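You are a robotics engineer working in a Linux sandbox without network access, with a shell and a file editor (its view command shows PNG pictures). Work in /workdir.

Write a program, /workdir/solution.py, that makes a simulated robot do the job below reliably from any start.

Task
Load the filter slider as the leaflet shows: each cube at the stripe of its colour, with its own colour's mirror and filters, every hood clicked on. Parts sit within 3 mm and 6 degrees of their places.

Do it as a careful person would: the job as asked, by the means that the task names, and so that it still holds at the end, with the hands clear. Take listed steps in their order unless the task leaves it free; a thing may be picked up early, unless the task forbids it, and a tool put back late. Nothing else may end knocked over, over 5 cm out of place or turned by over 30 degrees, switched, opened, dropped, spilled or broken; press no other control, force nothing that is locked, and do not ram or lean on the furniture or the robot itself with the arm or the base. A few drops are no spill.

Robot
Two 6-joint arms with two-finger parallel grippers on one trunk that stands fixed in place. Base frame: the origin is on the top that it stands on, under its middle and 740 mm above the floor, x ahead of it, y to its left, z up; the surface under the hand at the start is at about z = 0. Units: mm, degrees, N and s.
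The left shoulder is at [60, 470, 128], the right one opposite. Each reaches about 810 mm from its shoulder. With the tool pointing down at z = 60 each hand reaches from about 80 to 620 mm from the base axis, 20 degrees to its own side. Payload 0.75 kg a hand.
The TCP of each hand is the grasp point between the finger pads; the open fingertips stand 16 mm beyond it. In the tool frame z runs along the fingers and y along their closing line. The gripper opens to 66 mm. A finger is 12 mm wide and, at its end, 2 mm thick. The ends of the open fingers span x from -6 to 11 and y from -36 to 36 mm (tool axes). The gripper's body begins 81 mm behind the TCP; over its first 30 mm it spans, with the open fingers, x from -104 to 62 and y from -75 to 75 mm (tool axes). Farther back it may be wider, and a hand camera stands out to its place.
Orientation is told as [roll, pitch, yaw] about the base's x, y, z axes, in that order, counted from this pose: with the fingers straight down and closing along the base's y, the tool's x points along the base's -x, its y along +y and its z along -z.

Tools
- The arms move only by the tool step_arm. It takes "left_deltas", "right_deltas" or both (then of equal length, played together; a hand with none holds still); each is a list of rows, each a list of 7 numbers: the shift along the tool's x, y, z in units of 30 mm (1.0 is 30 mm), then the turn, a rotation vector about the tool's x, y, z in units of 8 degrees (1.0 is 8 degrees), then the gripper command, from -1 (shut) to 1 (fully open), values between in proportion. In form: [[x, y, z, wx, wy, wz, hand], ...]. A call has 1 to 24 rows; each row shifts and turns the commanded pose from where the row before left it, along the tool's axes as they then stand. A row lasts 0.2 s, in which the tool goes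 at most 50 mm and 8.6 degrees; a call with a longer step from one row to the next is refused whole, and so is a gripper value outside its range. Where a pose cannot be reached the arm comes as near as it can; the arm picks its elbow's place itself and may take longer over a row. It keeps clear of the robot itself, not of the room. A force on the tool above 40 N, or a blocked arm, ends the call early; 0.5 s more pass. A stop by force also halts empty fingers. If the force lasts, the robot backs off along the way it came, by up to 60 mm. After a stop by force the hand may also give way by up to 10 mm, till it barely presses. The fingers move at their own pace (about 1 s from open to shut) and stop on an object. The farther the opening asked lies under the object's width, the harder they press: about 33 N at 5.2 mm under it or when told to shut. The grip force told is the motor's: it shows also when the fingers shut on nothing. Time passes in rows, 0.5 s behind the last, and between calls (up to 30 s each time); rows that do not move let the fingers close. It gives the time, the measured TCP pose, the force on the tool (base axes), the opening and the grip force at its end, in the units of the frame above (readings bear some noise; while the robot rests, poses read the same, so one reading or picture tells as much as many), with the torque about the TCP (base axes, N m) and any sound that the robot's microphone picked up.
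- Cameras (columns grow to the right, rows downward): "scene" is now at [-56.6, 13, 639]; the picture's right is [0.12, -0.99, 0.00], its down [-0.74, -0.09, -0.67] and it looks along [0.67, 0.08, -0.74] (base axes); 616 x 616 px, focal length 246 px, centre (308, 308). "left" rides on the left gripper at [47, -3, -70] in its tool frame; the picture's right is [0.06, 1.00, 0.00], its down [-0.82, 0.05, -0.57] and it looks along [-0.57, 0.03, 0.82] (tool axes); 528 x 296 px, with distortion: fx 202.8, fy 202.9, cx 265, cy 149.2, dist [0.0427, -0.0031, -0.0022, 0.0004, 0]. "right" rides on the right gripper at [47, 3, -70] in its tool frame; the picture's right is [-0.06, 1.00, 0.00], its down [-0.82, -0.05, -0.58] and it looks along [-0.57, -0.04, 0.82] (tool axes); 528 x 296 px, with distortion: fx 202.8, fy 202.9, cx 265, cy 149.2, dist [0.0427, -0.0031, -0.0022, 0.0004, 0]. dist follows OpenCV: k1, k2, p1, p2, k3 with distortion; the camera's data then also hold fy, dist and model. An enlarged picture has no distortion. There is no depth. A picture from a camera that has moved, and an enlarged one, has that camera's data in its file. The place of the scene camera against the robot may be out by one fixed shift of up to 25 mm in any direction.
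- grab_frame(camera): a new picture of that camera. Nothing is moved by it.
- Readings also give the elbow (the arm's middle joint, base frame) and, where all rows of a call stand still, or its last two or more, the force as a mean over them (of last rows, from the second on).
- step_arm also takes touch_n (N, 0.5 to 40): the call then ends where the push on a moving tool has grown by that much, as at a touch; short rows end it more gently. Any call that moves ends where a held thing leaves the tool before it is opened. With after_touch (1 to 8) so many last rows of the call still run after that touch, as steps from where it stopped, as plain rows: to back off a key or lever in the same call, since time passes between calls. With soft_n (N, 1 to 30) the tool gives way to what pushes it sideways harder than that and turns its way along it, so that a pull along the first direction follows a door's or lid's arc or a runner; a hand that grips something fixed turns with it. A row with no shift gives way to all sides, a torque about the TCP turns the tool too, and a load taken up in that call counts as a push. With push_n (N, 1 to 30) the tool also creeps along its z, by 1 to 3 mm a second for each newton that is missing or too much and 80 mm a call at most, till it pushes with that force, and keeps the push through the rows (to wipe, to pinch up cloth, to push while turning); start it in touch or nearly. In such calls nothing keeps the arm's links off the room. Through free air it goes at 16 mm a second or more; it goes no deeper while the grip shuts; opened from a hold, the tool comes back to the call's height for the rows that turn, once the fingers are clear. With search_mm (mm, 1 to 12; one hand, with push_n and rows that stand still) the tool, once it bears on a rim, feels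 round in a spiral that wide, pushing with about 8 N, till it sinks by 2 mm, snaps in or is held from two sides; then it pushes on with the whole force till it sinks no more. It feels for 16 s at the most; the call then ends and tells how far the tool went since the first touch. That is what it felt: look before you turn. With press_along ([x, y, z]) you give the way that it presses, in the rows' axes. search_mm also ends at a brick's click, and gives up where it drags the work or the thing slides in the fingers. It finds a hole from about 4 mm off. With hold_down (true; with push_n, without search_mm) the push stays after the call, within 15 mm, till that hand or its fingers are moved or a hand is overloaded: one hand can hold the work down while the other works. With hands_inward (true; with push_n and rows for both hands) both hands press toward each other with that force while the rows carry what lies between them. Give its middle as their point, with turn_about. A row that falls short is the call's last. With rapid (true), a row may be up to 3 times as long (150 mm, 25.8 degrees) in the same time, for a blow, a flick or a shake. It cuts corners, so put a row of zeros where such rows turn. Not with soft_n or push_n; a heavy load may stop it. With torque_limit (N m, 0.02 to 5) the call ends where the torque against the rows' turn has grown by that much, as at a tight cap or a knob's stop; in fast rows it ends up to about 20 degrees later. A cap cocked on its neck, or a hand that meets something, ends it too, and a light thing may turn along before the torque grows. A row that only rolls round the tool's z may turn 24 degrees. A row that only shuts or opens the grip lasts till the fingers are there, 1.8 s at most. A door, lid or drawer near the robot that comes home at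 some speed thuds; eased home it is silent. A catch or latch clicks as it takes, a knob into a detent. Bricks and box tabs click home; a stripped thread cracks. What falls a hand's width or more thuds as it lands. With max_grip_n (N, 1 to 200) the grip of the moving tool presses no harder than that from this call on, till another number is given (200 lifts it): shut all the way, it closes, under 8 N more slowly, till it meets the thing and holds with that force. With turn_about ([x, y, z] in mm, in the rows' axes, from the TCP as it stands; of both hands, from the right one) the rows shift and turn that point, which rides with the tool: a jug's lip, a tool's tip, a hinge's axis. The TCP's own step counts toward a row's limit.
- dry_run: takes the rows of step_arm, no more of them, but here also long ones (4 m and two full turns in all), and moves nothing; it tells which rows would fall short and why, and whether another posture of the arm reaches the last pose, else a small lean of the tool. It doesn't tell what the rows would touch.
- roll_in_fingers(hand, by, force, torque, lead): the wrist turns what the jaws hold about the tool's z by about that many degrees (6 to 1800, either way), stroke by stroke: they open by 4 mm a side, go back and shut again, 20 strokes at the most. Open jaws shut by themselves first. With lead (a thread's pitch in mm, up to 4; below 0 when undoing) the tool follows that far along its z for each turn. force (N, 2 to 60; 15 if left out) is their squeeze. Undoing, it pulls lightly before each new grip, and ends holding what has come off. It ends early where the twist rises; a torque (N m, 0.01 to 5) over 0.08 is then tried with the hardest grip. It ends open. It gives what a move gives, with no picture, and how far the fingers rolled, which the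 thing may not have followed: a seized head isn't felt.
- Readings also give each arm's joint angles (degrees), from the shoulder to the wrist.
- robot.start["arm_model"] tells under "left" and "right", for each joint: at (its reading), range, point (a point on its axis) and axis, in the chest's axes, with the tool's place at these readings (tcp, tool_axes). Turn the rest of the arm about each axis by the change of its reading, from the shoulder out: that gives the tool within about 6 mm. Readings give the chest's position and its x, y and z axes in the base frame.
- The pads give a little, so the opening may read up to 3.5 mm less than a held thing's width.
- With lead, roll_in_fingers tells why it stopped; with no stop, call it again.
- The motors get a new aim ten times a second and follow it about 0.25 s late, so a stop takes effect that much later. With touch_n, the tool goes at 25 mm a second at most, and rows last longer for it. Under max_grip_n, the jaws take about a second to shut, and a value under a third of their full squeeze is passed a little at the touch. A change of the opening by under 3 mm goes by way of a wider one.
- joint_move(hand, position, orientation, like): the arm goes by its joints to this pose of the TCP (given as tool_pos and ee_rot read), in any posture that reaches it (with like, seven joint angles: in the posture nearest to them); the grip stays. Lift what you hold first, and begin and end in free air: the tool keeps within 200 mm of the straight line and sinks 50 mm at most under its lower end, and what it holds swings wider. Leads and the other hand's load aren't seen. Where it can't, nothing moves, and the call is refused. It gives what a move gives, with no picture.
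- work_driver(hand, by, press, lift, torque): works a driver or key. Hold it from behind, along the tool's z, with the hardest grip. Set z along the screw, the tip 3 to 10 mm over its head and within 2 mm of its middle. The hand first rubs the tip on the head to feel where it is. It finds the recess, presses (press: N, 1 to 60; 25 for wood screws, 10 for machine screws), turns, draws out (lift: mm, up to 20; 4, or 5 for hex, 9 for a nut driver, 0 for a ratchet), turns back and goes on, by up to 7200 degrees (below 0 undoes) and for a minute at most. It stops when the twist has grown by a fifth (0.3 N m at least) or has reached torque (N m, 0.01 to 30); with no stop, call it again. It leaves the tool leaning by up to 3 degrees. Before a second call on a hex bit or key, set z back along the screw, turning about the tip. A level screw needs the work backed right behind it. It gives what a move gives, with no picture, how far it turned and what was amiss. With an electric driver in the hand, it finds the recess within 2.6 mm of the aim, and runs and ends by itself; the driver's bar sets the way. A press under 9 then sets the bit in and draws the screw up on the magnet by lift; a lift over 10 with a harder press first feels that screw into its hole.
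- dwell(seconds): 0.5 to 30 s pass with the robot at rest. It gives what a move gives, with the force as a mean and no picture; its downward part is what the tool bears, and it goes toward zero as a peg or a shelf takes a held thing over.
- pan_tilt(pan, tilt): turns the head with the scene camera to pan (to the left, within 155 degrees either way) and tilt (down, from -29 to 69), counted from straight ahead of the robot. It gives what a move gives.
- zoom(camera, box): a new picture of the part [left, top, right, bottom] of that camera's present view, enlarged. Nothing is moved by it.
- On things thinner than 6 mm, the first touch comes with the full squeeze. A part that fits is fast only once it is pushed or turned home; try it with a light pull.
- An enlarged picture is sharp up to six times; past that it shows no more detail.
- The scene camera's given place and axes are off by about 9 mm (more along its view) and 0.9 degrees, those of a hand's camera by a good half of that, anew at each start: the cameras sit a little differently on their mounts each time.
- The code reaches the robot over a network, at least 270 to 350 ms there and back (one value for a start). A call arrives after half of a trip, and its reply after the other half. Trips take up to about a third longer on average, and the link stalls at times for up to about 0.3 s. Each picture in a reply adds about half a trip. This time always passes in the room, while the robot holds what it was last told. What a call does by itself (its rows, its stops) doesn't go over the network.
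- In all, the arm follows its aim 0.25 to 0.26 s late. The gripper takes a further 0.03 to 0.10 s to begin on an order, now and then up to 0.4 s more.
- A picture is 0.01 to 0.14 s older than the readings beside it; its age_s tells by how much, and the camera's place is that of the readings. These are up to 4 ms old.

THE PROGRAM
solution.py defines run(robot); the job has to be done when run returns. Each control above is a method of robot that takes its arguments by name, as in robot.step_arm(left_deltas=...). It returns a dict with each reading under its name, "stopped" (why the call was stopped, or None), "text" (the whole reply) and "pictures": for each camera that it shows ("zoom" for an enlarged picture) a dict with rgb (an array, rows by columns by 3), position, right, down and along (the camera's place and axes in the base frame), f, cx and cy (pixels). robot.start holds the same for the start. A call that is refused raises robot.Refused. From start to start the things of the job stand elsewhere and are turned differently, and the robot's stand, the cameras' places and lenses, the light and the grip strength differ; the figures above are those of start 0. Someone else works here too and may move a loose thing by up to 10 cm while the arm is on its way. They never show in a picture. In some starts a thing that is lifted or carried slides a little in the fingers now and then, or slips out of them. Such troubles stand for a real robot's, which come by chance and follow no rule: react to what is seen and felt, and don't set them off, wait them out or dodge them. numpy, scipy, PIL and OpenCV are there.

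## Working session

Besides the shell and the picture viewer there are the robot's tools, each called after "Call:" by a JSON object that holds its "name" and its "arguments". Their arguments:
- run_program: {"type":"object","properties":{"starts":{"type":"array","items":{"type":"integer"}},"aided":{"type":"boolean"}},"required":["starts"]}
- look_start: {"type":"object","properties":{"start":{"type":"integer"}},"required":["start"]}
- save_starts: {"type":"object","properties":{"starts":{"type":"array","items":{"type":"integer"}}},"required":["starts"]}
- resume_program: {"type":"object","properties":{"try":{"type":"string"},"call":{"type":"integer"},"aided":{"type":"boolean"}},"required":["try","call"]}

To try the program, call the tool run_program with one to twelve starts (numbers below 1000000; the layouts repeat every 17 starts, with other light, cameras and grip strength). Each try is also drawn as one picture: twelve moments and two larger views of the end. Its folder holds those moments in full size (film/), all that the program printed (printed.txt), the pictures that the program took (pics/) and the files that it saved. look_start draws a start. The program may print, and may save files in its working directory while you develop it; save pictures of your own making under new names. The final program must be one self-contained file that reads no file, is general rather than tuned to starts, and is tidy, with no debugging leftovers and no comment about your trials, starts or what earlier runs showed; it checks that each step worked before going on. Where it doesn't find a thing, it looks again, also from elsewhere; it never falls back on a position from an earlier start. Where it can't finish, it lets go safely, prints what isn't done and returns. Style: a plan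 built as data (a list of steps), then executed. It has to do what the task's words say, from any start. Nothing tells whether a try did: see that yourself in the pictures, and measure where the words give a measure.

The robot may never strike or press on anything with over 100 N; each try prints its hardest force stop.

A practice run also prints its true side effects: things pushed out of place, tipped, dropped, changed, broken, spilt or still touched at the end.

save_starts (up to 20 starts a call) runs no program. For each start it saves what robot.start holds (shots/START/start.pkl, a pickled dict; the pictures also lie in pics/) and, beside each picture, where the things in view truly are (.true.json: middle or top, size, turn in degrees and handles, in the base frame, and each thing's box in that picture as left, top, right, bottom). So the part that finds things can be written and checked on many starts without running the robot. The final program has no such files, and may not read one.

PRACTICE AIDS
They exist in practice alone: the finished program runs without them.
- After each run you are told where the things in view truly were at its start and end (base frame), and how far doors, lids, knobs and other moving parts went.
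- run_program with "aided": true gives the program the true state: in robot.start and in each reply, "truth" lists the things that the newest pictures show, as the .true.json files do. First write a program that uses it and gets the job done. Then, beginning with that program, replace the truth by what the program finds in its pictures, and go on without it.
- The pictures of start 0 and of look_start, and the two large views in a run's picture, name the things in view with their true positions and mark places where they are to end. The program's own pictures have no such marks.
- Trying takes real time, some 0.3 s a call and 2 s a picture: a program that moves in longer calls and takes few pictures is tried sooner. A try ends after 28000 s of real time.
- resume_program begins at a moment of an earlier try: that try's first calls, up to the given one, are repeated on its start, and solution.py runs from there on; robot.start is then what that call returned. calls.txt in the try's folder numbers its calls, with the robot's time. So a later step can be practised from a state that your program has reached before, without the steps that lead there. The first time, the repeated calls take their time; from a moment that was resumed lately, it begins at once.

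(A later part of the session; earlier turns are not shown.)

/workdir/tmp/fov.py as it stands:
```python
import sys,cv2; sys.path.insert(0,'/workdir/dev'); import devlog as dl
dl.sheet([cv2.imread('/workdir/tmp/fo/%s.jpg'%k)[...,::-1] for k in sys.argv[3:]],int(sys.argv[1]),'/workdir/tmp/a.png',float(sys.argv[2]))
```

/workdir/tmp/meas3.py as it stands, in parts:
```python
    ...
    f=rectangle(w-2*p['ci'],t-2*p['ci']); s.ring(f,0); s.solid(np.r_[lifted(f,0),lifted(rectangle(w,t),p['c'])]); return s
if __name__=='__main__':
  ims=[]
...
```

Call:
{"name": "run_program", "arguments": {"starts": [300,301,302,303,304,305,306,307], "aided": false}}

```text
start 300: the program ran to its end; ended at 2171 s after 1159 calls; force stops 3, the hardest at 50 N; side effects: none; picture: runs/019_start300/film.png
truly, at the start (base frame, mm): filter slider middle [181.0, 6.0, 13.0], turned -96.0 degrees; filter cube middle [88.0, -318.0, 18.0], turned -15.0 degrees; mirror middle [149.0, 313.0, 27.0], turned -114.0 degrees; narrow filter middle [168.0, 238.0, 27.0], turned -114.0 degrees; wide filter middle [192.0, 293.0, 27.0], turned -114.0 degrees; filter cube middle [290.0, -403.0, 18.0], turned -64.0 degrees; mirror middle [211.0, 219.0, 27.0], turned -114.0 degrees; narrow filter middle [173.0, 367.0, 27.0], turned -114.0 degrees; wide filter middle [261.0, 328.0, 27.0], turned -114.0 degrees; filter cube middle [199.0, -238.0, 18.0], turned -148.0 degrees; mirror middle [217.0, 348.0, 27.0], turned -114.0 degrees; narrow filter middle [236.0, 273.0, 27.0], turned -114.0 degrees; wide filter middle [124.0, 258.0, 27.0], turned -114.0 degrees; light hood middle [302.0, -94.0, 19.0], turned -113.0 degrees; light hood middle [349.0, -226.0, 19.0], turned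 -152.0 degrees; light hood middle [477.0, -295.0, 19.0], turned 36.0 degrees
truly, at the end (base frame, mm): filter slider middle [181.0, 6.0, 13.0], turned -96.0 degrees; filter cube middle [195.0, 95.0, 27.0], turned -96.0 degrees; mirror middle [192.0, 92.0, 37.0], turned -141.0 degrees; narrow filter middle [197.0, 114.0, 37.0], turned -6.0 degrees; wide filter middle [214.0, 94.0, 37.0], turned -96.0 degrees; filter cube middle [188.0, 18.0, 27.0], turned -96.0 degrees; filter cube middle [181.0, -59.0, 27.0], turned -96.0 degrees; light hood middle [181.0, -59.0, 58.0], turned 85.0 degrees; light hood middle [188.0, 18.0, 58.0], turned 85.0 degrees; light hood middle [394.0, -234.0, 19.0], turned 175.0 degrees; optics holder middle [192.0, 293.0, 9.0], turned -114.0 degrees
blue cube: the fingers closed to 0.0 mm on the blue cube
blue hood: the right arm was stopped: stopped in row 6 (right hand): the held thing left the tool; the commanded pose is now the measured one
blue hood: the right arm was stopped: stopped in row 7 (right hand): the force on the tool passed its limit at 40 N (the readings are from after the stop); the commanded pose is now the measured one
blue hood: the right arm was stopped: stopped in row 6 (right hand): the force on the tool passed its limit at 50 N (the readings are from after the stop); the commanded pose is now the measured one
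blue hood: the right arm was stopped: stopped in row 6 (right hand): the force on the tool passed its limit at 47 N (the readings are from after the stop); the commanded pose is now the measured one
blue hood: the hood does not show between the fingers
blue hood: the hood does not show where it was expected
blue hood: the hood does not show where it was expected
blue hood: the hood does not show where it was expected
blue hood: the hood does not show where it was expected
blue hood: the hood does not show where it was expected
blue hood: the hood does not go into its place
Not done: blue hood

start 301: the program ran to its end; ended at 1260 s after 586 calls; force stops 0; side effects: none; picture: runs/019_start301/film.png
truly, at the start (base frame, mm): filter slider middle [285.0, 84.0, 13.0], turned 117.0 degrees; filter cube middle [372.0, -259.0, 18.0], turned 0.0 degrees; mirror middle [397.0, 373.0, 27.0], turned -76.0 degrees; narrow filter middle [458.0, 326.0, 27.0], turned -76.0 degrees; wide filter middle [443.0, 384.0, 27.0], turned -76.0 degrees; filter cube middle [252.0, -357.0, 18.0], turned 81.0 degrees; mirror middle [504.0, 338.0, 27.0], turned -76.0 degrees; narrow filter middle [382.0, 431.0, 27.0], turned -76.0 degrees; wide filter middle [475.0, 454.0, 27.0], turned -76.0 degrees; filter cube middle [278.0, -138.0, 18.0], turned -173.0 degrees; mirror middle [428.0, 443.0, 27.0], turned -76.0 degrees; narrow filter middle [490.0, 396.0, 27.0], turned -76.0 degrees; wide filter middle [411.0, 314.0, 27.0], turned -76.0 degrees; light hood middle [473.0, -88.0, 19.0], turned 108.0 degrees; light hood middle [379.0, -169.0, 19.0], turned 8.0 degrees; light hood middle [436.0, -368.0, 19.0], turned 19.0 degrees
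truly, at the end (base frame, mm): filter slider middle [285.0, 84.0, 13.0], turned 117.0 degrees; filter cube middle [322.0, 0.0, 27.0], turned 117.0 degrees; mirror middle [323.0, 6.0, 37.0], turned 72.0 degrees; narrow filter middle [331.0, -16.0, 37.0], turned -153.0 degrees; wide filter middle [305.0, -8.0, 37.0], turned 117.0 degrees; filter cube middle [286.0, 69.0, 27.0], turned 118.0 degrees; mirror middle [288.0, 74.0, 37.0], turned 73.0 degrees; narrow filter middle [295.0, 53.0, 37.0], turned -152.0 degrees; wide filter middle [269.0, 61.0, 37.0], turned 118.0 degrees; filter cube middle [250.0, 138.0, 27.0], turned 117.0 degrees; mirror middle [252.0, 143.0, 37.0], turned 73.0 degrees; narrow filter middle [259.0, 122.0, 37.0], turned -152.0 degrees; wide filter middle [234.0, 130.0, 37.0], turned 117.0 degrees; light hood middle [250.0, 138.0, 58.0], turned -152.0 degrees; light hood middle [286.0, 69.0, 58.0], turned 117.0 degrees; light hood middle [322.0, 0.0, 58.0], turned 117.0 degrees
The slider is loaded.

start 302: the program ran to its end; ended at 1477 s after 709 calls; force stops 0; side effects: none; picture: runs/019_start302/film.png
truly, at the start (base frame, mm): filter slider middle [318.0, 117.0, 13.0], turned -81.0 degrees; filter cube middle [422.0, -206.0, 18.0], turned -91.0 degrees; mirror middle [385.0, 368.0, 27.0], turned -71.0 degrees; narrow filter middle [450.0, 327.0, 27.0], turned -71.0 degrees; wide filter middle [430.0, 384.0, 27.0], turned -71.0 degrees; filter cube middle [213.0, -364.0, 18.0], turned 27.0 degrees; mirror middle [495.0, 343.0, 27.0], turned -71.0 degrees; narrow filter middle [365.0, 425.0, 27.0], turned -71.0 degrees; wide filter middle [455.0, 457.0, 27.0], turned -71.0 degrees; filter cube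 middle [289.0, -101.0, 18.0], turned -145.0 degrees; mirror middle [410.0, 441.0, 27.0], turned -71.0 degrees; narrow filter middle [475.0, 400.0, 27.0], turned -71.0 degrees; wide filter middle [404.0, 312.0, 27.0], turned -71.0 degrees; light hood middle [450.0, 54.0, 19.0], turned -46.0 degrees; light hood middle [537.0, -225.0, 19.0], turned 57.0 degrees; light hood middle [444.0, -388.0, 19.0], turned -53.0 degrees
truly, at the end (base frame, mm): filter slider middle [318.0, 116.0, 13.0], turned -81.0 degrees; filter cube middle [309.0, 207.0, 27.0], turned -81.0 degrees; mirror middle [306.0, 203.0, 37.0], turned -126.0 degrees; filter cube middle [322.0, 130.0, 27.0], turned -80.0 degrees; mirror middle [318.0, 126.0, 37.0], turned -126.0 degrees; narrow filter middle [318.0, 148.0, 37.0], turned 9.0 degrees; filter cube middle [334.0, 53.0, 27.0], turned -81.0 degrees; mirror middle [330.0, 49.0, 37.0], turned -126.0 degrees; wide filter middle [352.0, 56.0, 37.0], turned -81.0 degrees; light hood middle [334.0, 53.0, 58.0], turned -171.0 degrees; light hood middle [322.0, 130.0, 58.0], turned -81.0 degrees; light hood middle [309.0, 207.0, 58.0], turned -171.0 degrees; optics holder middle [429.0, 384.0, 9.0], turned -71.0 degrees
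blue hood: the right arm was stopped: stopped in row 2 (right hand): the held thing left the tool; the commanded pose is now the measured one
blue hood: the left arm was stopped: stopped in row 10 (left hand): the held thing left the tool; the commanded pose is now the measured one
The slider is loaded.

start 303: the program ran to its end; ended at 1306 s after 630 calls; force stops 0; side effects: none; picture: runs/019_start303/film.png
truly, at the start (base frame, mm): filter slider middle [300.0, 3.0, 13.0], turned -78.0 degrees; filter cube middle [293.0, -321.0, 18.0], turned 35.0 degrees; mirror middle [339.0, 287.0, 27.0], turned -108.0 degrees; narrow filter middle [366.0, 215.0, 27.0], turned -108.0 degrees; wide filter middle [385.0, 272.0, 27.0], turned -108.0 degrees; filter cube middle [215.0, -429.0, 18.0], turned -91.0 degrees; mirror middle [411.0, 200.0, 27.0], turned -108.0 degrees; narrow filter middle [358.0, 344.0, 27.0], turned -108.0 degrees; wide filter middle [449.0, 314.0, 27.0], turned -108.0 degrees; filter cube middle [235.0, -221.0, 18.0], turned 173.0 degrees; mirror middle [403.0, 329.0, 27.0], turned -108.0 degrees; narrow filter middle [430.0, 257.0, 27.0], turned -108.0 degrees; wide filter middle [320.0, 230.0, 27.0], turned -108.0 degrees; light hood middle [436.0, -132.0, 19.0], turned -65.0 degrees; light hood middle [390.0, -290.0, 19.0], turned 87.0 degrees; light hood middle [445.0, -370.0, 19.0], turned -75.0 degrees
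truly, at the end (base frame, mm): filter slider middle [300.0, 3.0, 13.0], turned -78.0 degrees; filter cube middle [287.0, 92.0, 27.0], turned -78.0 degrees; mirror middle [285.0, 88.0, 37.0], turned -123.0 degrees; narrow filter middle [283.0, 111.0, 37.0], turned 12.0 degrees; wide filter middle [306.0, 96.0, 37.0], turned -78.0 degrees; filter cube middle [304.0, 17.0, 27.0], turned -78.0 degrees; mirror middle [301.0, 12.0, 37.0], turned -123.0 degrees; narrow filter middle [299.0, 35.0, 37.0], turned 12.0 degrees; wide filter middle [322.0, 21.0, 37.0], turned -78.0 degrees; filter cube middle [320.0, -60.0, 27.0], turned -78.0 degrees; mirror middle [317.0, -64.0, 37.0], turned -123.0 degrees; narrow filter middle [316.0, -41.0, 37.0], turned 12.0 degrees; wide filter middle [338.0, -56.0, 37.0], turned -78.0 degrees; light hood middle [320.0, -60.0, 58.0], turned -168.0 degrees; light hood middle [304.0, 17.0, 58.0], turned 12.0 degrees; light hood middle [287.0, 92.0, 58.0], turned -168.0 degrees
The slider is loaded.

start 304: the program ran to its end; ended at 1165 s after 566 calls; force stops 0; side effects: none; picture: runs/019_start304/film.png
truly, at the start (base frame, mm): filter slider middle [288.0, 9.0, 13.0], turned -170.0 degrees; filter cube middle [268.0, -235.0, 18.0], turned 11.0 degrees; mirror middle [196.0, 213.0, 27.0], turned -61.0 degrees; narrow filter middle [267.0, 183.0, 27.0], turned -61.0 degrees; wide filter middle [238.0, 235.0, 27.0], turned -61.0 degrees; filter cube middle [374.0, -303.0, 18.0], turned -96.0 degrees; mirror middle [309.0, 206.0, 27.0], turned -61.0 degrees; narrow filter middle [167.0, 265.0, 27.0], turned -61.0 degrees; wide filter middle [252.0, 311.0, 27.0], turned -61.0 degrees; filter cube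 middle [285.0, -128.0, 18.0], turned -102.0 degrees; mirror middle [210.0, 288.0, 27.0], turned -61.0 degrees; narrow filter middle [280.0, 258.0, 27.0], turned -61.0 degrees; wide filter middle [225.0, 160.0, 27.0], turned -61.0 degrees; light hood middle [428.0, -118.0, 19.0], turned -130.0 degrees; light hood middle [503.0, -274.0, 19.0], turned 121.0 degrees; light hood middle [302.0, -420.0, 19.0], turned 0.0 degrees
truly, at the end (base frame, mm): filter slider middle [288.0, 9.0, 13.0], turned -170.0 degrees; filter cube middle [379.0, 18.0, 27.0], turned -171.0 degrees; narrow filter middle [398.0, 22.0, 37.0], turned -81.0 degrees; filter cube middle [302.0, 5.0, 27.0], turned -170.0 degrees; mirror middle [298.0, 8.0, 37.0], turned 145.0 degrees; wide filter middle [306.0, -14.0, 37.0], turned -170.0 degrees; filter cube middle [225.0, -8.0, 27.0], turned -170.0 degrees; narrow filter middle [244.0, -4.0, 37.0], turned -81.0 degrees; light hood middle [225.0, -8.0, 58.0], turned 10.0 degrees; light hood middle [302.0, 5.0, 58.0], turned -80.0 degrees; light hood middle [379.0, 18.0, 58.0], turned -171.0 degrees; optics holder middle [238.0, 236.0, 9.0], turned -62.0 degrees
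The slider is loaded.

start 305: the program ran to its end; ended at 1414 s after 704 calls; force stops 0; side effects: none; picture: runs/019_start305/film.png
truly, at the start (base frame, mm): filter slider middle [261.0, 50.0, 13.0], turned -91.0 degrees; filter cube middle [174.0, -152.0, 18.0], turned 0.0 degrees; mirror middle [163.0, 328.0, 27.0], turned -112.0 degrees; narrow filter middle [186.0, 254.0, 27.0], turned -112.0 degrees; wide filter middle [208.0, 310.0, 27.0], turned -112.0 degrees; filter cube middle [239.0, -303.0, 18.0], turned -51.0 degrees; mirror middle [230.0, 237.0, 27.0], turned -112.0 degrees; narrow filter middle [185.0, 383.0, 27.0], turned -112.0 degrees; wide filter middle [274.0, 348.0, 27.0], turned -112.0 degrees; filter cube middle [328.0, -178.0, 18.0], turned -172.0 degrees; mirror middle [230.0, 366.0, 27.0], turned -112.0 degrees; narrow filter middle [252.0, 292.0, 27.0], turned -112.0 degrees; wide filter middle [141.0, 272.0, 27.0], turned -112.0 degrees; light hood middle [372.0, -46.0, 19.0], turned 169.0 degrees; light hood middle [448.0, -179.0, 19.0], turned 97.0 degrees; light hood middle [330.0, -269.0, 19.0], turned -77.0 degrees
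truly, at the end (base frame, mm): filter slider middle [261.0, 49.0, 13.0], turned -91.0 degrees; filter cube middle [269.0, 140.0, 27.0], turned -91.0 degrees; filter cube middle [268.0, 62.0, 27.0], turned -91.0 degrees; filter cube middle [266.0, -16.0, 27.0], turned -90.0 degrees; light hood middle [266.0, -16.0, 58.0], turned 0.0 degrees; light hood middle [268.0, 62.0, 58.0], turned -91.0 degrees; light hood middle [269.0, 140.0, 58.0], turned 179.0 degrees; optics holder middle [208.0, 310.0, 9.0], turned -112.0 degrees
green cube: the slider does not show where it was expected
The slider is loaded.

start 306: the program ran to its end; ended at 1379 s after 651 calls; force stops 0; side effects: none; picture: runs/019_start306/film.png
truly, at the start (base frame, mm): filter slider middle [278.0, 113.0, 13.0], turned 126.0 degrees; filter cube middle [239.0, -243.0, 18.0], turned -38.0 degrees; mirror middle [326.0, 386.0, 27.0], turned -95.0 degrees; narrow filter middle [368.0, 322.0, 27.0], turned -95.0 degrees; wide filter middle [373.0, 382.0, 27.0], turned -95.0 degrees; filter cube middle [342.0, -312.0, 18.0], turned -153.0 degrees; mirror middle [415.0, 317.0, 27.0], turned -95.0 degrees; narrow filter middle [331.0, 446.0, 27.0], turned -95.0 degrees; wide filter middle [427.0, 437.0, 27.0], turned -95.0 degrees; filter cube middle [314.0, -72.0, 18.0], turned 155.0 degrees; mirror middle [379.0, 442.0, 27.0], turned -95.0 degrees; narrow filter middle [421.0, 377.0, 27.0], turned -95.0 degrees; wide filter middle [320.0, 327.0, 27.0], turned -95.0 degrees; light hood middle [417.0, -99.0, 19.0], turned -119.0 degrees; light hood middle [514.0, -125.0, 19.0], turned 98.0 degrees; light hood middle [571.0, -296.0, 19.0], turned 62.0 degrees
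truly, at the end (base frame, mm): filter slider middle [278.0, 113.0, 13.0], turned 126.0 degrees; filter cube middle [326.0, 36.0, 27.0], turned 126.0 degrees; mirror middle [327.0, 40.0, 37.0], turned 81.0 degrees; narrow filter middle [338.0, 21.0, 37.0], turned -144.0 degrees; wide filter middle [311.0, 25.0, 37.0], turned 125.0 degrees; filter cube middle [280.0, 98.0, 27.0], turned 126.0 degrees; mirror middle [281.0, 103.0, 37.0], turned 82.0 degrees; narrow filter middle [291.0, 83.0, 37.0], turned -145.0 degrees; filter cube middle [234.0, 161.0, 27.0], turned 126.0 degrees; mirror middle [235.0, 166.0, 37.0], turned 81.0 degrees; narrow filter middle [245.0, 146.0, 37.0], turned -144.0 degrees; wide filter middle [220.0, 150.0, 37.0], turned 126.0 degrees; light hood middle [234.0, 161.0, 58.0], turned -54.0 degrees; light hood middle [280.0, 98.0, 58.0], turned -144.0 degrees; light hood middle [326.0, 36.0, 58.0], turned 126.0 degrees; optics holder middle [373.0, 382.0, 9.0], turned -96.0 degrees
blue cube: the slider does not show where it was expected
The slider is loaded.

start 307: the program ran to its end; ended at 1315 s after 624 calls; force stops 0; side effects: none; picture: runs/019_start307/film.png
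truly, at the start (base frame, mm): filter slider middle [240.0, 130.0, 13.0], turned 176.0 degrees; filter cube middle [258.0, -187.0, 18.0], turned -172.0 degrees; mirror middle [156.0, 299.0, 27.0], turned -70.0 degrees; narrow filter middle [222.0, 259.0, 27.0], turned -70.0 degrees; wide filter middle [201.0, 316.0, 27.0], turned -70.0 degrees; filter cube middle [219.0, -343.0, 18.0], turned -53.0 degrees; mirror middle [267.0, 276.0, 27.0], turned -70.0 degrees; narrow filter middle [135.0, 355.0, 27.0], turned -70.0 degrees; wide filter middle [225.0, 388.0, 27.0], turned -70.0 degrees; filter cube middle [169.0, -17.0, 18.0], turned 17.0 degrees; mirror middle [180.0, 372.0, 27.0], turned -70.0 degrees; narrow filter middle [246.0, 332.0, 27.0], turned -70.0 degrees; wide filter middle [177.0, 243.0, 27.0], turned -70.0 degrees; light hood middle [259.0, -58.0, 19.0], turned -1.0 degrees; light hood middle [459.0, -108.0, 19.0], turned -102.0 degrees; light hood middle [342.0, -321.0, 19.0], turned -112.0 degrees
truly, at the end (base frame, mm): filter slider middle [240.0, 130.0, 13.0], turned 176.0 degrees; filter cube middle [331.0, 117.0, 27.0], turned 176.0 degrees; filter cube middle [253.0, 122.0, 27.0], turned 176.0 degrees; filter cube middle [175.0, 128.0, 27.0], turned 176.0 degrees; light hood middle [175.0, 128.0, 58.0], turned 176.0 degrees; light hood middle [253.0, 122.0, 58.0], turned -4.0 degrees; light hood middle [331.0, 117.0, 58.0], turned -3.0 degrees; optics holder middle [201.0, 316.0, 9.0], turned -70.0 degrees
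red cube: the red cube does not show where it was expected
The slider is loaded.
```

View /workdir/runs/019_start300/film.png

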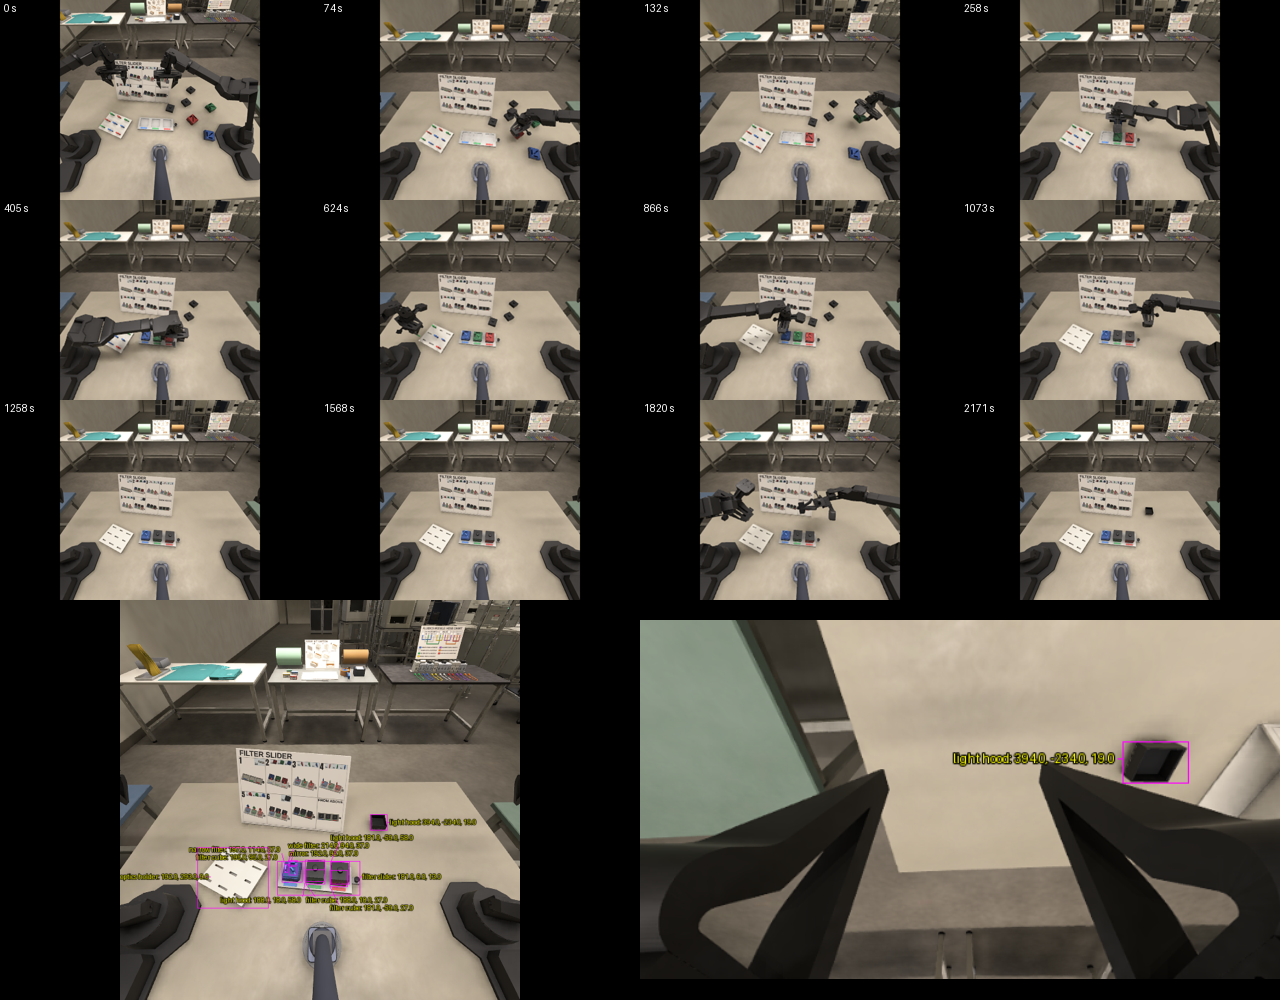

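```bash
cd /workdir; ls runs/019_start300; ls runs/019_start300/pics | wc -l; grep -n -i -E "stop" runs/019_start300/calls.txt | head -20; head -5 runs/019_start300/calls.txt; cat runs/019_start300/printed.txt | head -30
```

```text
calls.txt
film
film.png
pics
printed.txt
solution.py
802
1 1.0 s joint_move
2 4.6 s step_arm
3 6.0 s joint_move
4 11.1 s step_arm
5 12.5 s step_arm
blue cube: the fingers closed to 0.0 mm on the blue cube
blue hood: the right arm was stopped: stopped in row 6 (right hand): the held thing left the tool; the commanded pose is now the measured one
blue hood: the right arm was stopped: stopped in row 7 (right hand): the force on the tool passed its limit at 40 N (the readings are from after the stop); the commanded pose is now the measured one
blue hood: the right arm was stopped: stopped in row 6 (right hand): the force on the tool passed its limit at 50 N (the readings are from after the stop); the commanded pose is now the measured one
blue hood: the right arm was stopped: stopped in row 6 (right hand): the force on the tool passed its limit at 47 N (the readings are from after the stop); the commanded pose is now the measured one
blue hood: the hood does not show between the fingers
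blue hood: the hood does not show where it was expected
blue hood: the hood does not show where it was expected
blue hood: the hood does not show where it was expected
blue hood: the hood does not show where it was expected
blue hood: the hood does not show where it was expected
blue hood: the hood does not go into its place
Not done: blue hood
```

```bash
cd /workdir && ls runs/019_start300/pics | head -8; ls runs/019_start300/pics | tail -4; cat runs/019_start300/pics/$(ls runs/019_start300/pics | grep json | tail -1); echo; awk '$2>1040' runs/019_start300/calls.txt | awk '{printf "%s:%s:%s ", $1,int($2),substr($4,1,1)} END{print ""}' | sed 's/:s / /g' | cut -c1-6000
```

```text
000_left.json
000_left.png
000_right.json
000_right.png
000_scene.json
000_scene.png
009_zoom.json
009_zoom.png
989_zoom.json
989_zoom.png
998_zoom.json
998_zoom.png
{"position": [192.2, 28.5, 143.7], "right": [-0.9921, 0.1258, -0.0053], "down": [0.0745, 0.6207, 0.7805], "along": [0.1015, 0.7739, -0.6251], "f": 300.3, "cx": 268.1, "cy": 207.9, "age_s": 0.039}
511:1041 512:1041:z 513:1045 514:1046 515:1048 516:1050 517:1054 518:1057 519:1057:z 520:1072 521:1076 522:1076:z 523:1079 524:1079:z 525:1081 526:1081:z 527:1084 528:1086 529:1089 530:1089:z 531:1096 532:1099 533:1103 534:1104:j 535:1105:g 536:1105:z 537:1106:z 538:1106:z 539:1107:z 540:1107:z 541:1108:z 542:1108:z 543:1109:z 544:1109:z 545:1109:z 546:1110:z 547:1110:z 548:1121 549:1125 550:1125:z 551:1126:z 552:1131 553:1131:z 554:1132:z 555:1137 556:1137:z 557:1138:z 558:1143 559:1143:z 560:1144:z 561:1149 562:1149:z 563:1150:z 564:1184 565:1187 566:1188:z 567:1191 568:1191:z 569:1193 570:1193:z 571:1197 572:1198 573:1201 574:1202:z 575:1206 576:1208 577:1208:z 578:1210 579:1212 580:1215 581:1217 582:1221 583:1222:j 584:1223:g 585:1223:z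 586:1223:z 587:1224:z 588:1224:z 589:1225:z 590:1225:z 591:1226:z 592:1226:z 593:1227:z 594:1227:z 595:1228:z 596:1228:z 597:1241 598:1242 599:1243:z 600:1245 601:1247 602:1250 603:1251 604:1256 605:1257:j 606:1257:g 607:1258:z 608:1258:z 609:1259:z 610:1259:z 611:1260:z 612:1260:z 613:1260:z 614:1261:z 615:1261:z 616:1262:z 617:1262:z 618:1263:z 619:1276 620:1277 621:1278:z 622:1280 623:1282 624:1285 625:1286 626:1291 627:1292:j 628:1292:g 629:1293:z 630:1293:z 631:1293:z 632:1294:z 633:1294:z 634:1295:z 635:1295:z 636:1296:z 637:1296:z 638:1297:z 639:1297:z 640:1298:z 641:1309 642:1311 643:1311:z 644:1314 645:1316 646:1317 647:1319 648:1321 649:1325 650:1330 651:1335 652:1335:z 653:1337 654:1338:z 655:1340 656:1341:z 657:1343 658:1345 659:1348 660:1348:z 661:1355 662:1360 663:1362 664:1362:z 665:1367 666:1367:z 667:1370 668:1371 669:1372 670:1373 671:1375 672:1375:z 673:1379 674:1379:z 675:1382 676:1383 677:1384 678:1385:z 679:1388 680:1389:z 681:1391 682:1393 683:1394 684:1395 685:1396 686:1397 687:1399 688:1399:z 689:1403 690:1403:z 691:1406 692:1406:z 693:1410 694:1410:z 695:1413 696:1414 697:1415 698:1417 699:1418 700:1419 701:1420 702:1421 703:1423 704:1423:z 705:1425 706:1427 707:1428 708:1429 709:1430 710:1432 711:1433 712:1434 713:1434:z 714:1437 715:1438 716:1440 717:1441 718:1442 719:1443 720:1445 721:1446 722:1446:z 723:1449 724:1450 725:1451 726:1452 727:1453 728:1455 729:1456 730:1457 731:1457:z 732:1462 733:1462:z 734:1466 735:1468 736:1472 737:1475 738:1476:j 739:1477:g 740:1477:z 741:1478:z 742:1478:z 743:1479:z 744:1479:z 745:1480:z 746:1480:z 747:1480:z 748:1481:z 749:1481:z 750:1482:z 751:1482:z 752:1494 753:1495:z 754:1501 755:1501:z 756:1505 757:1510 758:1513 759:1518 760:1519:j 761:1520:g 762:1520:z 763:1520:z 764:1521:z 765:1521:z 766:1522:z 767:1522:z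 768:1523:z 769:1523:z 770:1524:z 771:1524:z 772:1525:z 773:1525:z 774:1539 775:1539:z 776:1545 777:1545:z 778:1549 779:1549:z 780:1552 781:1558 782:1560 783:1566 784:1567:j 785:1567:g 786:1568:z 787:1568:z 788:1569:z 789:1569:z 790:1570:z 791:1570:z 792:1571:z 793:1571:z 794:1572:z 795:1572:z 796:1572:z 797:1573:z 798:1584 799:1588 800:1588:z 801:1593 802:1597 803:1597:z 804:1601 805:1606 806:1609 807:1612 808:1616 809:1620 810:1621:j 811:1621:g 812:1622:z 813:1622:z 814:1623:z 815:1623:z 816:1624:z 817:1624:z 818:1624:z 819:1625:z 820:1625:z 821:1626:z 822:1626:z 823:1627:z 824:1638 825:1640 826:1640:z 827:1645 828:1645:z 829:1649 830:1649:z 831:1653 832:1658 833:1661 834:1666 835:1667:j 836:1668:g 837:1668:z 838:1668:z 839:1669:z 840:1669:z 841:1670:z 842:1670:z 843:1671:z 844:1671:z 845:1672:z 846:1672:z 847:1673:z 848:1673:z 849:1688 850:1689 851:1690:z 852:1695 853:1700 854:1702 855:1702:z 856:1706 857:1712 858:1717 859:1720 860:1725 861:1726:j 862:1727:g 863:1727:z 864:1728:z 865:1728:z 866:1728:z 867:1729:z 868:1729:z 869:1730:z 870:1730:z 871:1731:z 872:1731:z 873:1732:z 874:1732:z 875:1745 876:1748 877:1750 878:1750:z 879:1755 880:1759 881:1759:z 882:1763 883:1763:z 884:1766 885:1766:z 886:1769 887:1771 888:1772 889:1775 890:1780 891:1783 892:1783:z 893:1791 894:1791:z 895:1795 896:1799 897:1800:z 898:1803 899:1803:z 900:1805 901:1806 902:1807:z 903:1810 904:1812 905:1813 906:1816 907:1820 908:1823 909:1824:z 910:1830 911:1836 912:1836:z 913:1840 914:1840:z 915:1843 916:1844 917:1846 918:1847 919:1848 920:1849 921:1850 922:1852 923:1853 924:1853:z 925:1855 926:1857 927:1858 928:1859 929:1860 930:1861 931:1863 932:1864 933:1864:z 934:1866 935:1867 936:1869 937:1870 938:1871 939:1872 940:1874 941:1875 942:1875:z 943:1877 944:1878 945:1880 946:1881 947:1882 948:1883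 949:1884 950:1886 951:1886:z 952:1890 953:1890:z 954:1893 955:1894 956:1895 957:1897 958:1898 959:1899 960:1900 961:1901 962:1903 963:1903:z 964:1905 965:1906 966:1907 967:1909 968:1910 969:1911 970:1912 971:1914 972:1914:z 973:1916 974:1917 975:1918 976:1920 977:1921 978:1922 979:1923 980:1924 981:1925:z 982:1927 983:1928 984:1929 985:1931 986:1932 987:1933 988:1934 989:1936 990:1936:z 991:1940 992:1940:z 993:1943 994:1944 995:1945 996:1947 997:1948 998:1949 999:1950 1000:1951 1001:1953 1002:1953:z 1003:1955 1004:1956 1005:1957 1006:1959 1007:1960 1008:1961 1009:1963 1010:1964 1011:1964:z 1012:1966 1013:1967 1014:1969 1015:1970 1016:1971 1017:1972 1018:1974 1019:1975 1020:1975:z 1021:1977 1022:1978 1023:1980 1024:1981 1025:1982 1026:1983 1027:1984 1028:1986 1029:1986:z 1030:1990 1031:1990:z 1032:1993 1033:1994 1034:1995 1035:1997 1036:1998 1037:1999 1038:2000 1039:2001 1040:2003 1041:2003:z 1042:2005 1043:2006 1044:2008 1045:2009 1046:2010 1047:2011 1048:2012 1049:2014 1050:2014:z 1051:2016 1052:2017 1053:2018 1054:2020 1055:2021 1056:2022 1057:2023 1058:2025 1059:2025:z 1060:2027 1061:2028 1062:2030 1063:2031 1064:2032 1065:2033 1066:2034 1067:2036 1068:2036:z 1069:2040 1070:2041:z 1071:2043 1072:2044 1073:2046 1074:2047 1075:2048 1076:2049 1077:2050 1078:2052 1079:2053 1080:2053:z 1081:2055 1082:2057 1083:2058 1084:2059 1085:2060 1086:2062 1087:2063 1088:2064 1089:2064:z 1090:2066 1091:2068 1092:2069 1093:2070 1094:2071 1095:2073 1096:2074 1097:2075 1098:2075:z 1099:2078 1100:2079 1101:2080 1102:2081 1103:2083 1104:2084 1105:2085 1106:2086 1107:2086:z 1108:2091 1109:2091:z 1110:2094 1111:2095 1112:2096 1113:
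```

```bash
cd /workdir && cat > dev/ps.py <<'E'
"""contact sheet of a run's own pictures: ps.py RUN COLS SCALE n,n,n"""
import sys,cv2,numpy as np,glob
run,cols,sc=sys.argv[1],int(sys.argv[2]),float(sys.argv[3])
ims=[]
for n in sys.argv[4].split(','):
    f=glob.glob(f'/workdir/runs/{run}/pics/{int(n):03d}_*.png')[0]
    im=cv2.imread(f); im=cv2.resize(im,(int(528*sc),int(296*sc)),interpolation=cv2.INTER_AREA)
    for c,w in (((0,0,0),3),((255,255,255),1)): cv2.putText(im,n,(4,16),0,.5,c,w,cv2.LINE_AA)
    ims.append(im)
while len(ims)%cols: ims.append(ims[0]*0)
cv2.imwrite('/workdir/tmp/a.png',np.vstack([np.hstack(ims[k:k+cols]) for k in range(0,len(ims),cols)]))
E
python dev/ps.py 019_start300 4 0.72 522,526,530,550,553,559,566,568,570,574,577,599,621,643,652,654,656,660,664,666,672,674,678,680
```

```text
Traceback (most recent call last):
  File "/workdir/dev/ps.py", line 6, in <module>
    f=glob.glob(f'/workdir/runs/{run}/pics/{int(n):03d}_*.png')[0]
      ~~~~~~~~~~~~~~~~~~~~~~~~~~~~~~~~~~~~~~~~~~~~~~~~~~~~~~~~~^^^
IndexError: list index out of range
```

View /workdir/tmp/a.png

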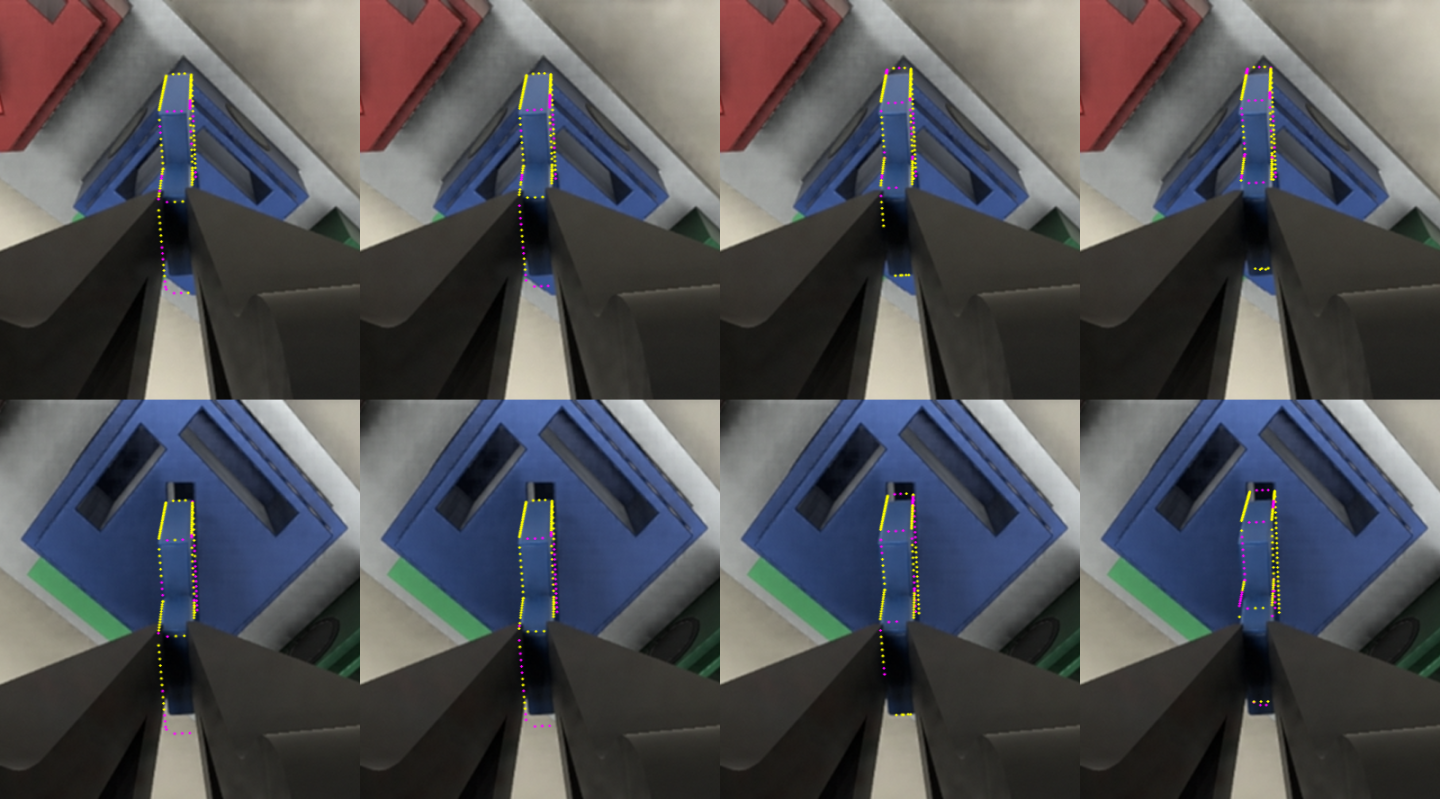

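```bash
cd /workdir && ls runs/019_start300/pics | grep png | sort -n | head -24 | tr '\n' ' '; echo; grep -E "zoom|grab" runs/019_start300/calls.txt | head -20 | tr '\n' ';'; echo; ls runs/019_start300/pics | grep png | sort -n | tail -3; grep -E "zoom|grab" runs/019_start300/calls.txt | tail -3
```

```text
000_left.png 000_right.png 000_scene.png 009_zoom.png 013_zoom.png 015_scene.png 016_zoom.png 017_zoom.png 018_zoom.png 019_zoom.png 020_zoom.png 021_zoom.png 022_zoom.png 023_zoom.png 024_zoom.png 025_zoom.png 026_zoom.png 028_zoom.png 031_zoom.png 033_zoom.png 036_zoom.png 041_zoom.png 045_zoom.png 047_zoom.png 
7 14.0 s zoom;10 18.2 s zoom;12 21.0 s grab_frame;13 21.5 s zoom;14 22.0 s zoom;15 22.4 s zoom;16 22.9 s zoom;17 23.4 s zoom;18 23.9 s zoom;19 24.3 s zoom;20 24.8 s zoom;21 25.3 s zoom;22 25.8 s zoom;23 26.2 s zoom;24 26.7 s zoom;26 60.9 s zoom;28 64.4 s zoom;30 66.7 s zoom;34 74.1 s zoom;37 79.8 s zoom;
1205_zoom.png
1207_zoom.png
1211_zoom.png
1146 2137.2 s zoom
1148 2141.7 s zoom
1152 2154.3 s zoom
```

```bash
cd /workdir && cat > dev/ps.py <<'E'
"""contact sheet of a run's own pictures, by call number: ps.py RUN COLS SCALE n,n,n"""
import sys,cv2,numpy as np,glob,os
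def picmap(run):
    calls=[int(l.split()[0]) for l in open(f'/workdir/runs/{run}/calls.txt') if 'zoom' in l or 'grab' in l]
    fs=sorted((f for f in glob.glob(f'/workdir/runs/{run}/pics/*.png') if not os.path.basename(f).startswith('000_')),key=lambda f:int(os.path.basename(f).split('_')[0]))
    assert len(calls)==len(fs),(len(calls),len(fs))
    return dict(zip(calls,fs))
if __name__=='__main__':
    run,cols,sc=sys.argv[1],int(sys.argv[2]),float(sys.argv[3])
    m=picmap(run); ims=[]
    for n in sys.argv[4].split(','):
        im=cv2.imread(m[int(n)]); im=cv2.resize(im,(int(528*sc),int(296*sc)),interpolation=cv2.INTER_AREA)
        for c,w in (((0,0,0),3),((255,255,255),1)): cv2.putText(im,n,(4,16),0,.5,c,w,cv2.LINE_AA)
        ims.append(im)
    while len(ims)%cols: ims.append(ims[0]*0)
    cv2.imwrite('/workdir/tmp/a.png',np.vstack([np.hstack(ims[k:k+cols]) for k in range(0,len(ims),cols)]))
E
python dev/ps.py 019_start300 4 0.72 522,526,530,550,553,559,566,568,570,574,577,599,621,643,652,654,656,660,664,666,672,674,678,680
```

```text
(no output)
```

View /workdir/tmp/a.png

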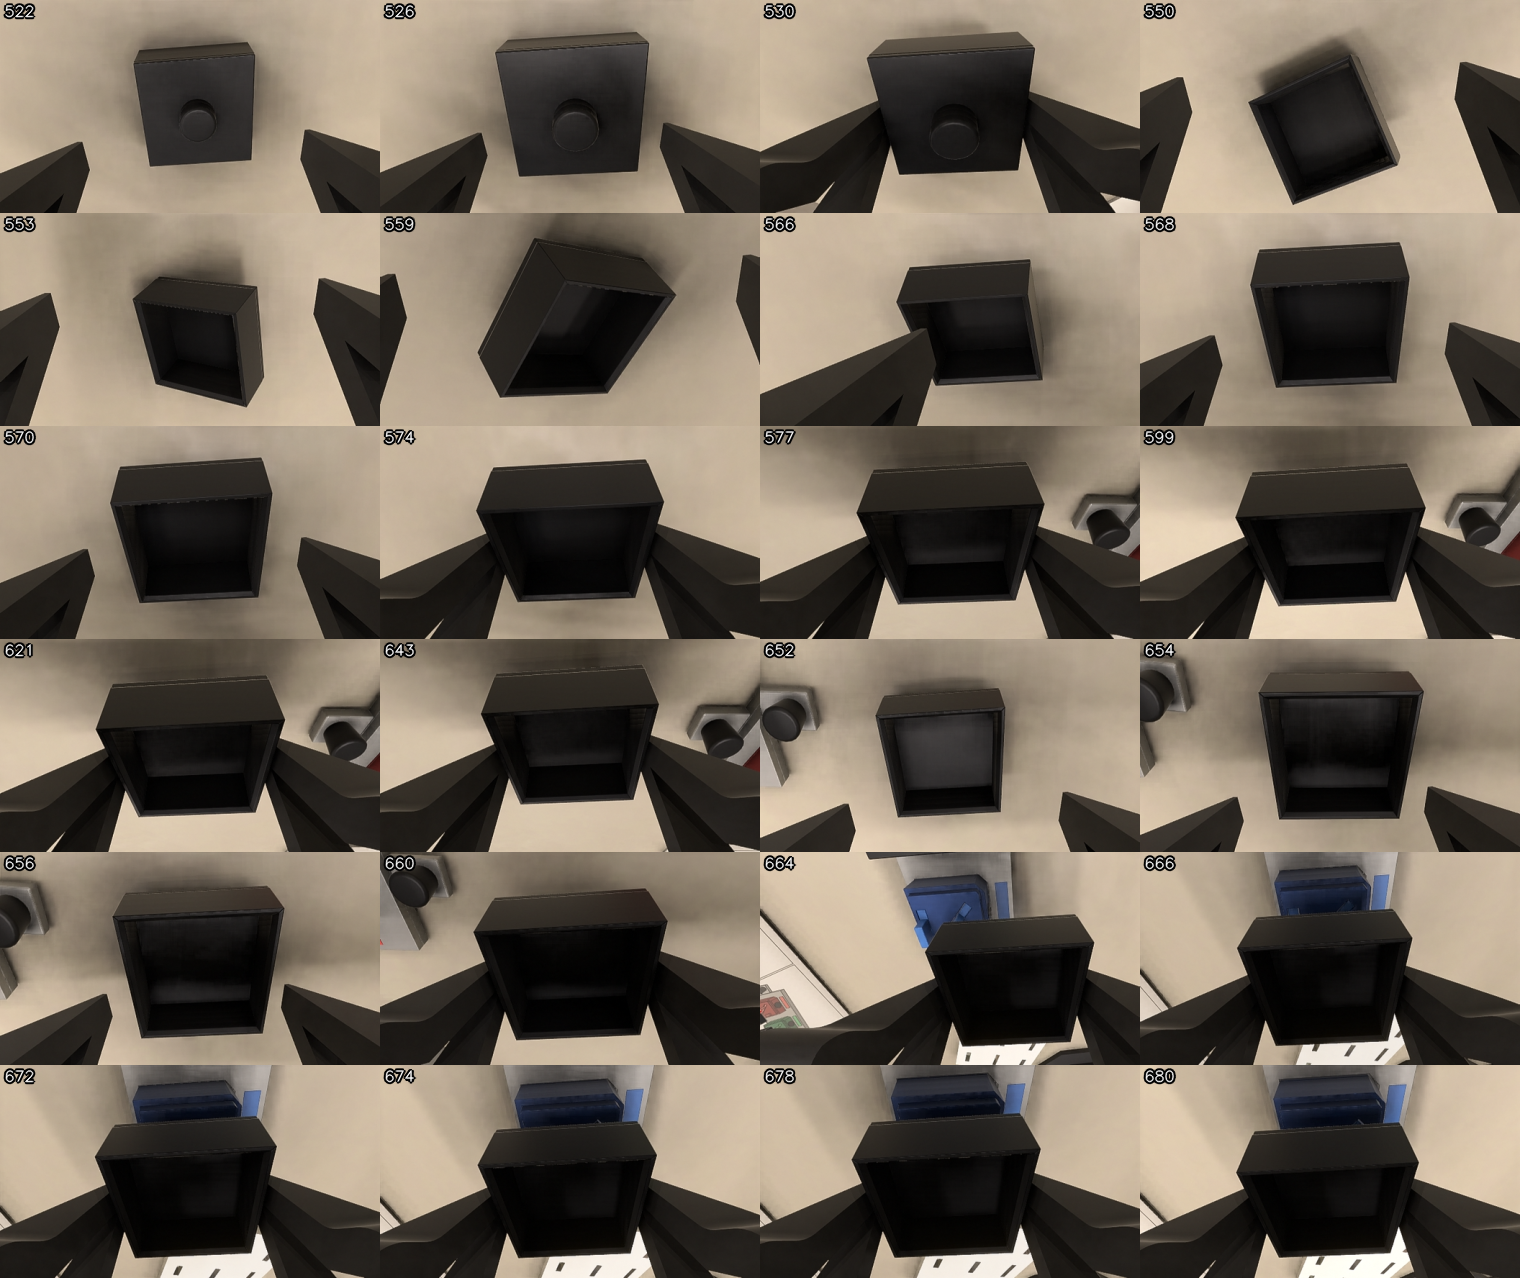

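```bash
cd /workdir && python dev/ps.py 019_start300 4 0.62 704,731,733,753,755,775,777,779,800,803,826,828,830,851,855,878,881,883,885,892,894,897,899,902,909,912,914,1148
```

```text
(no output)
```

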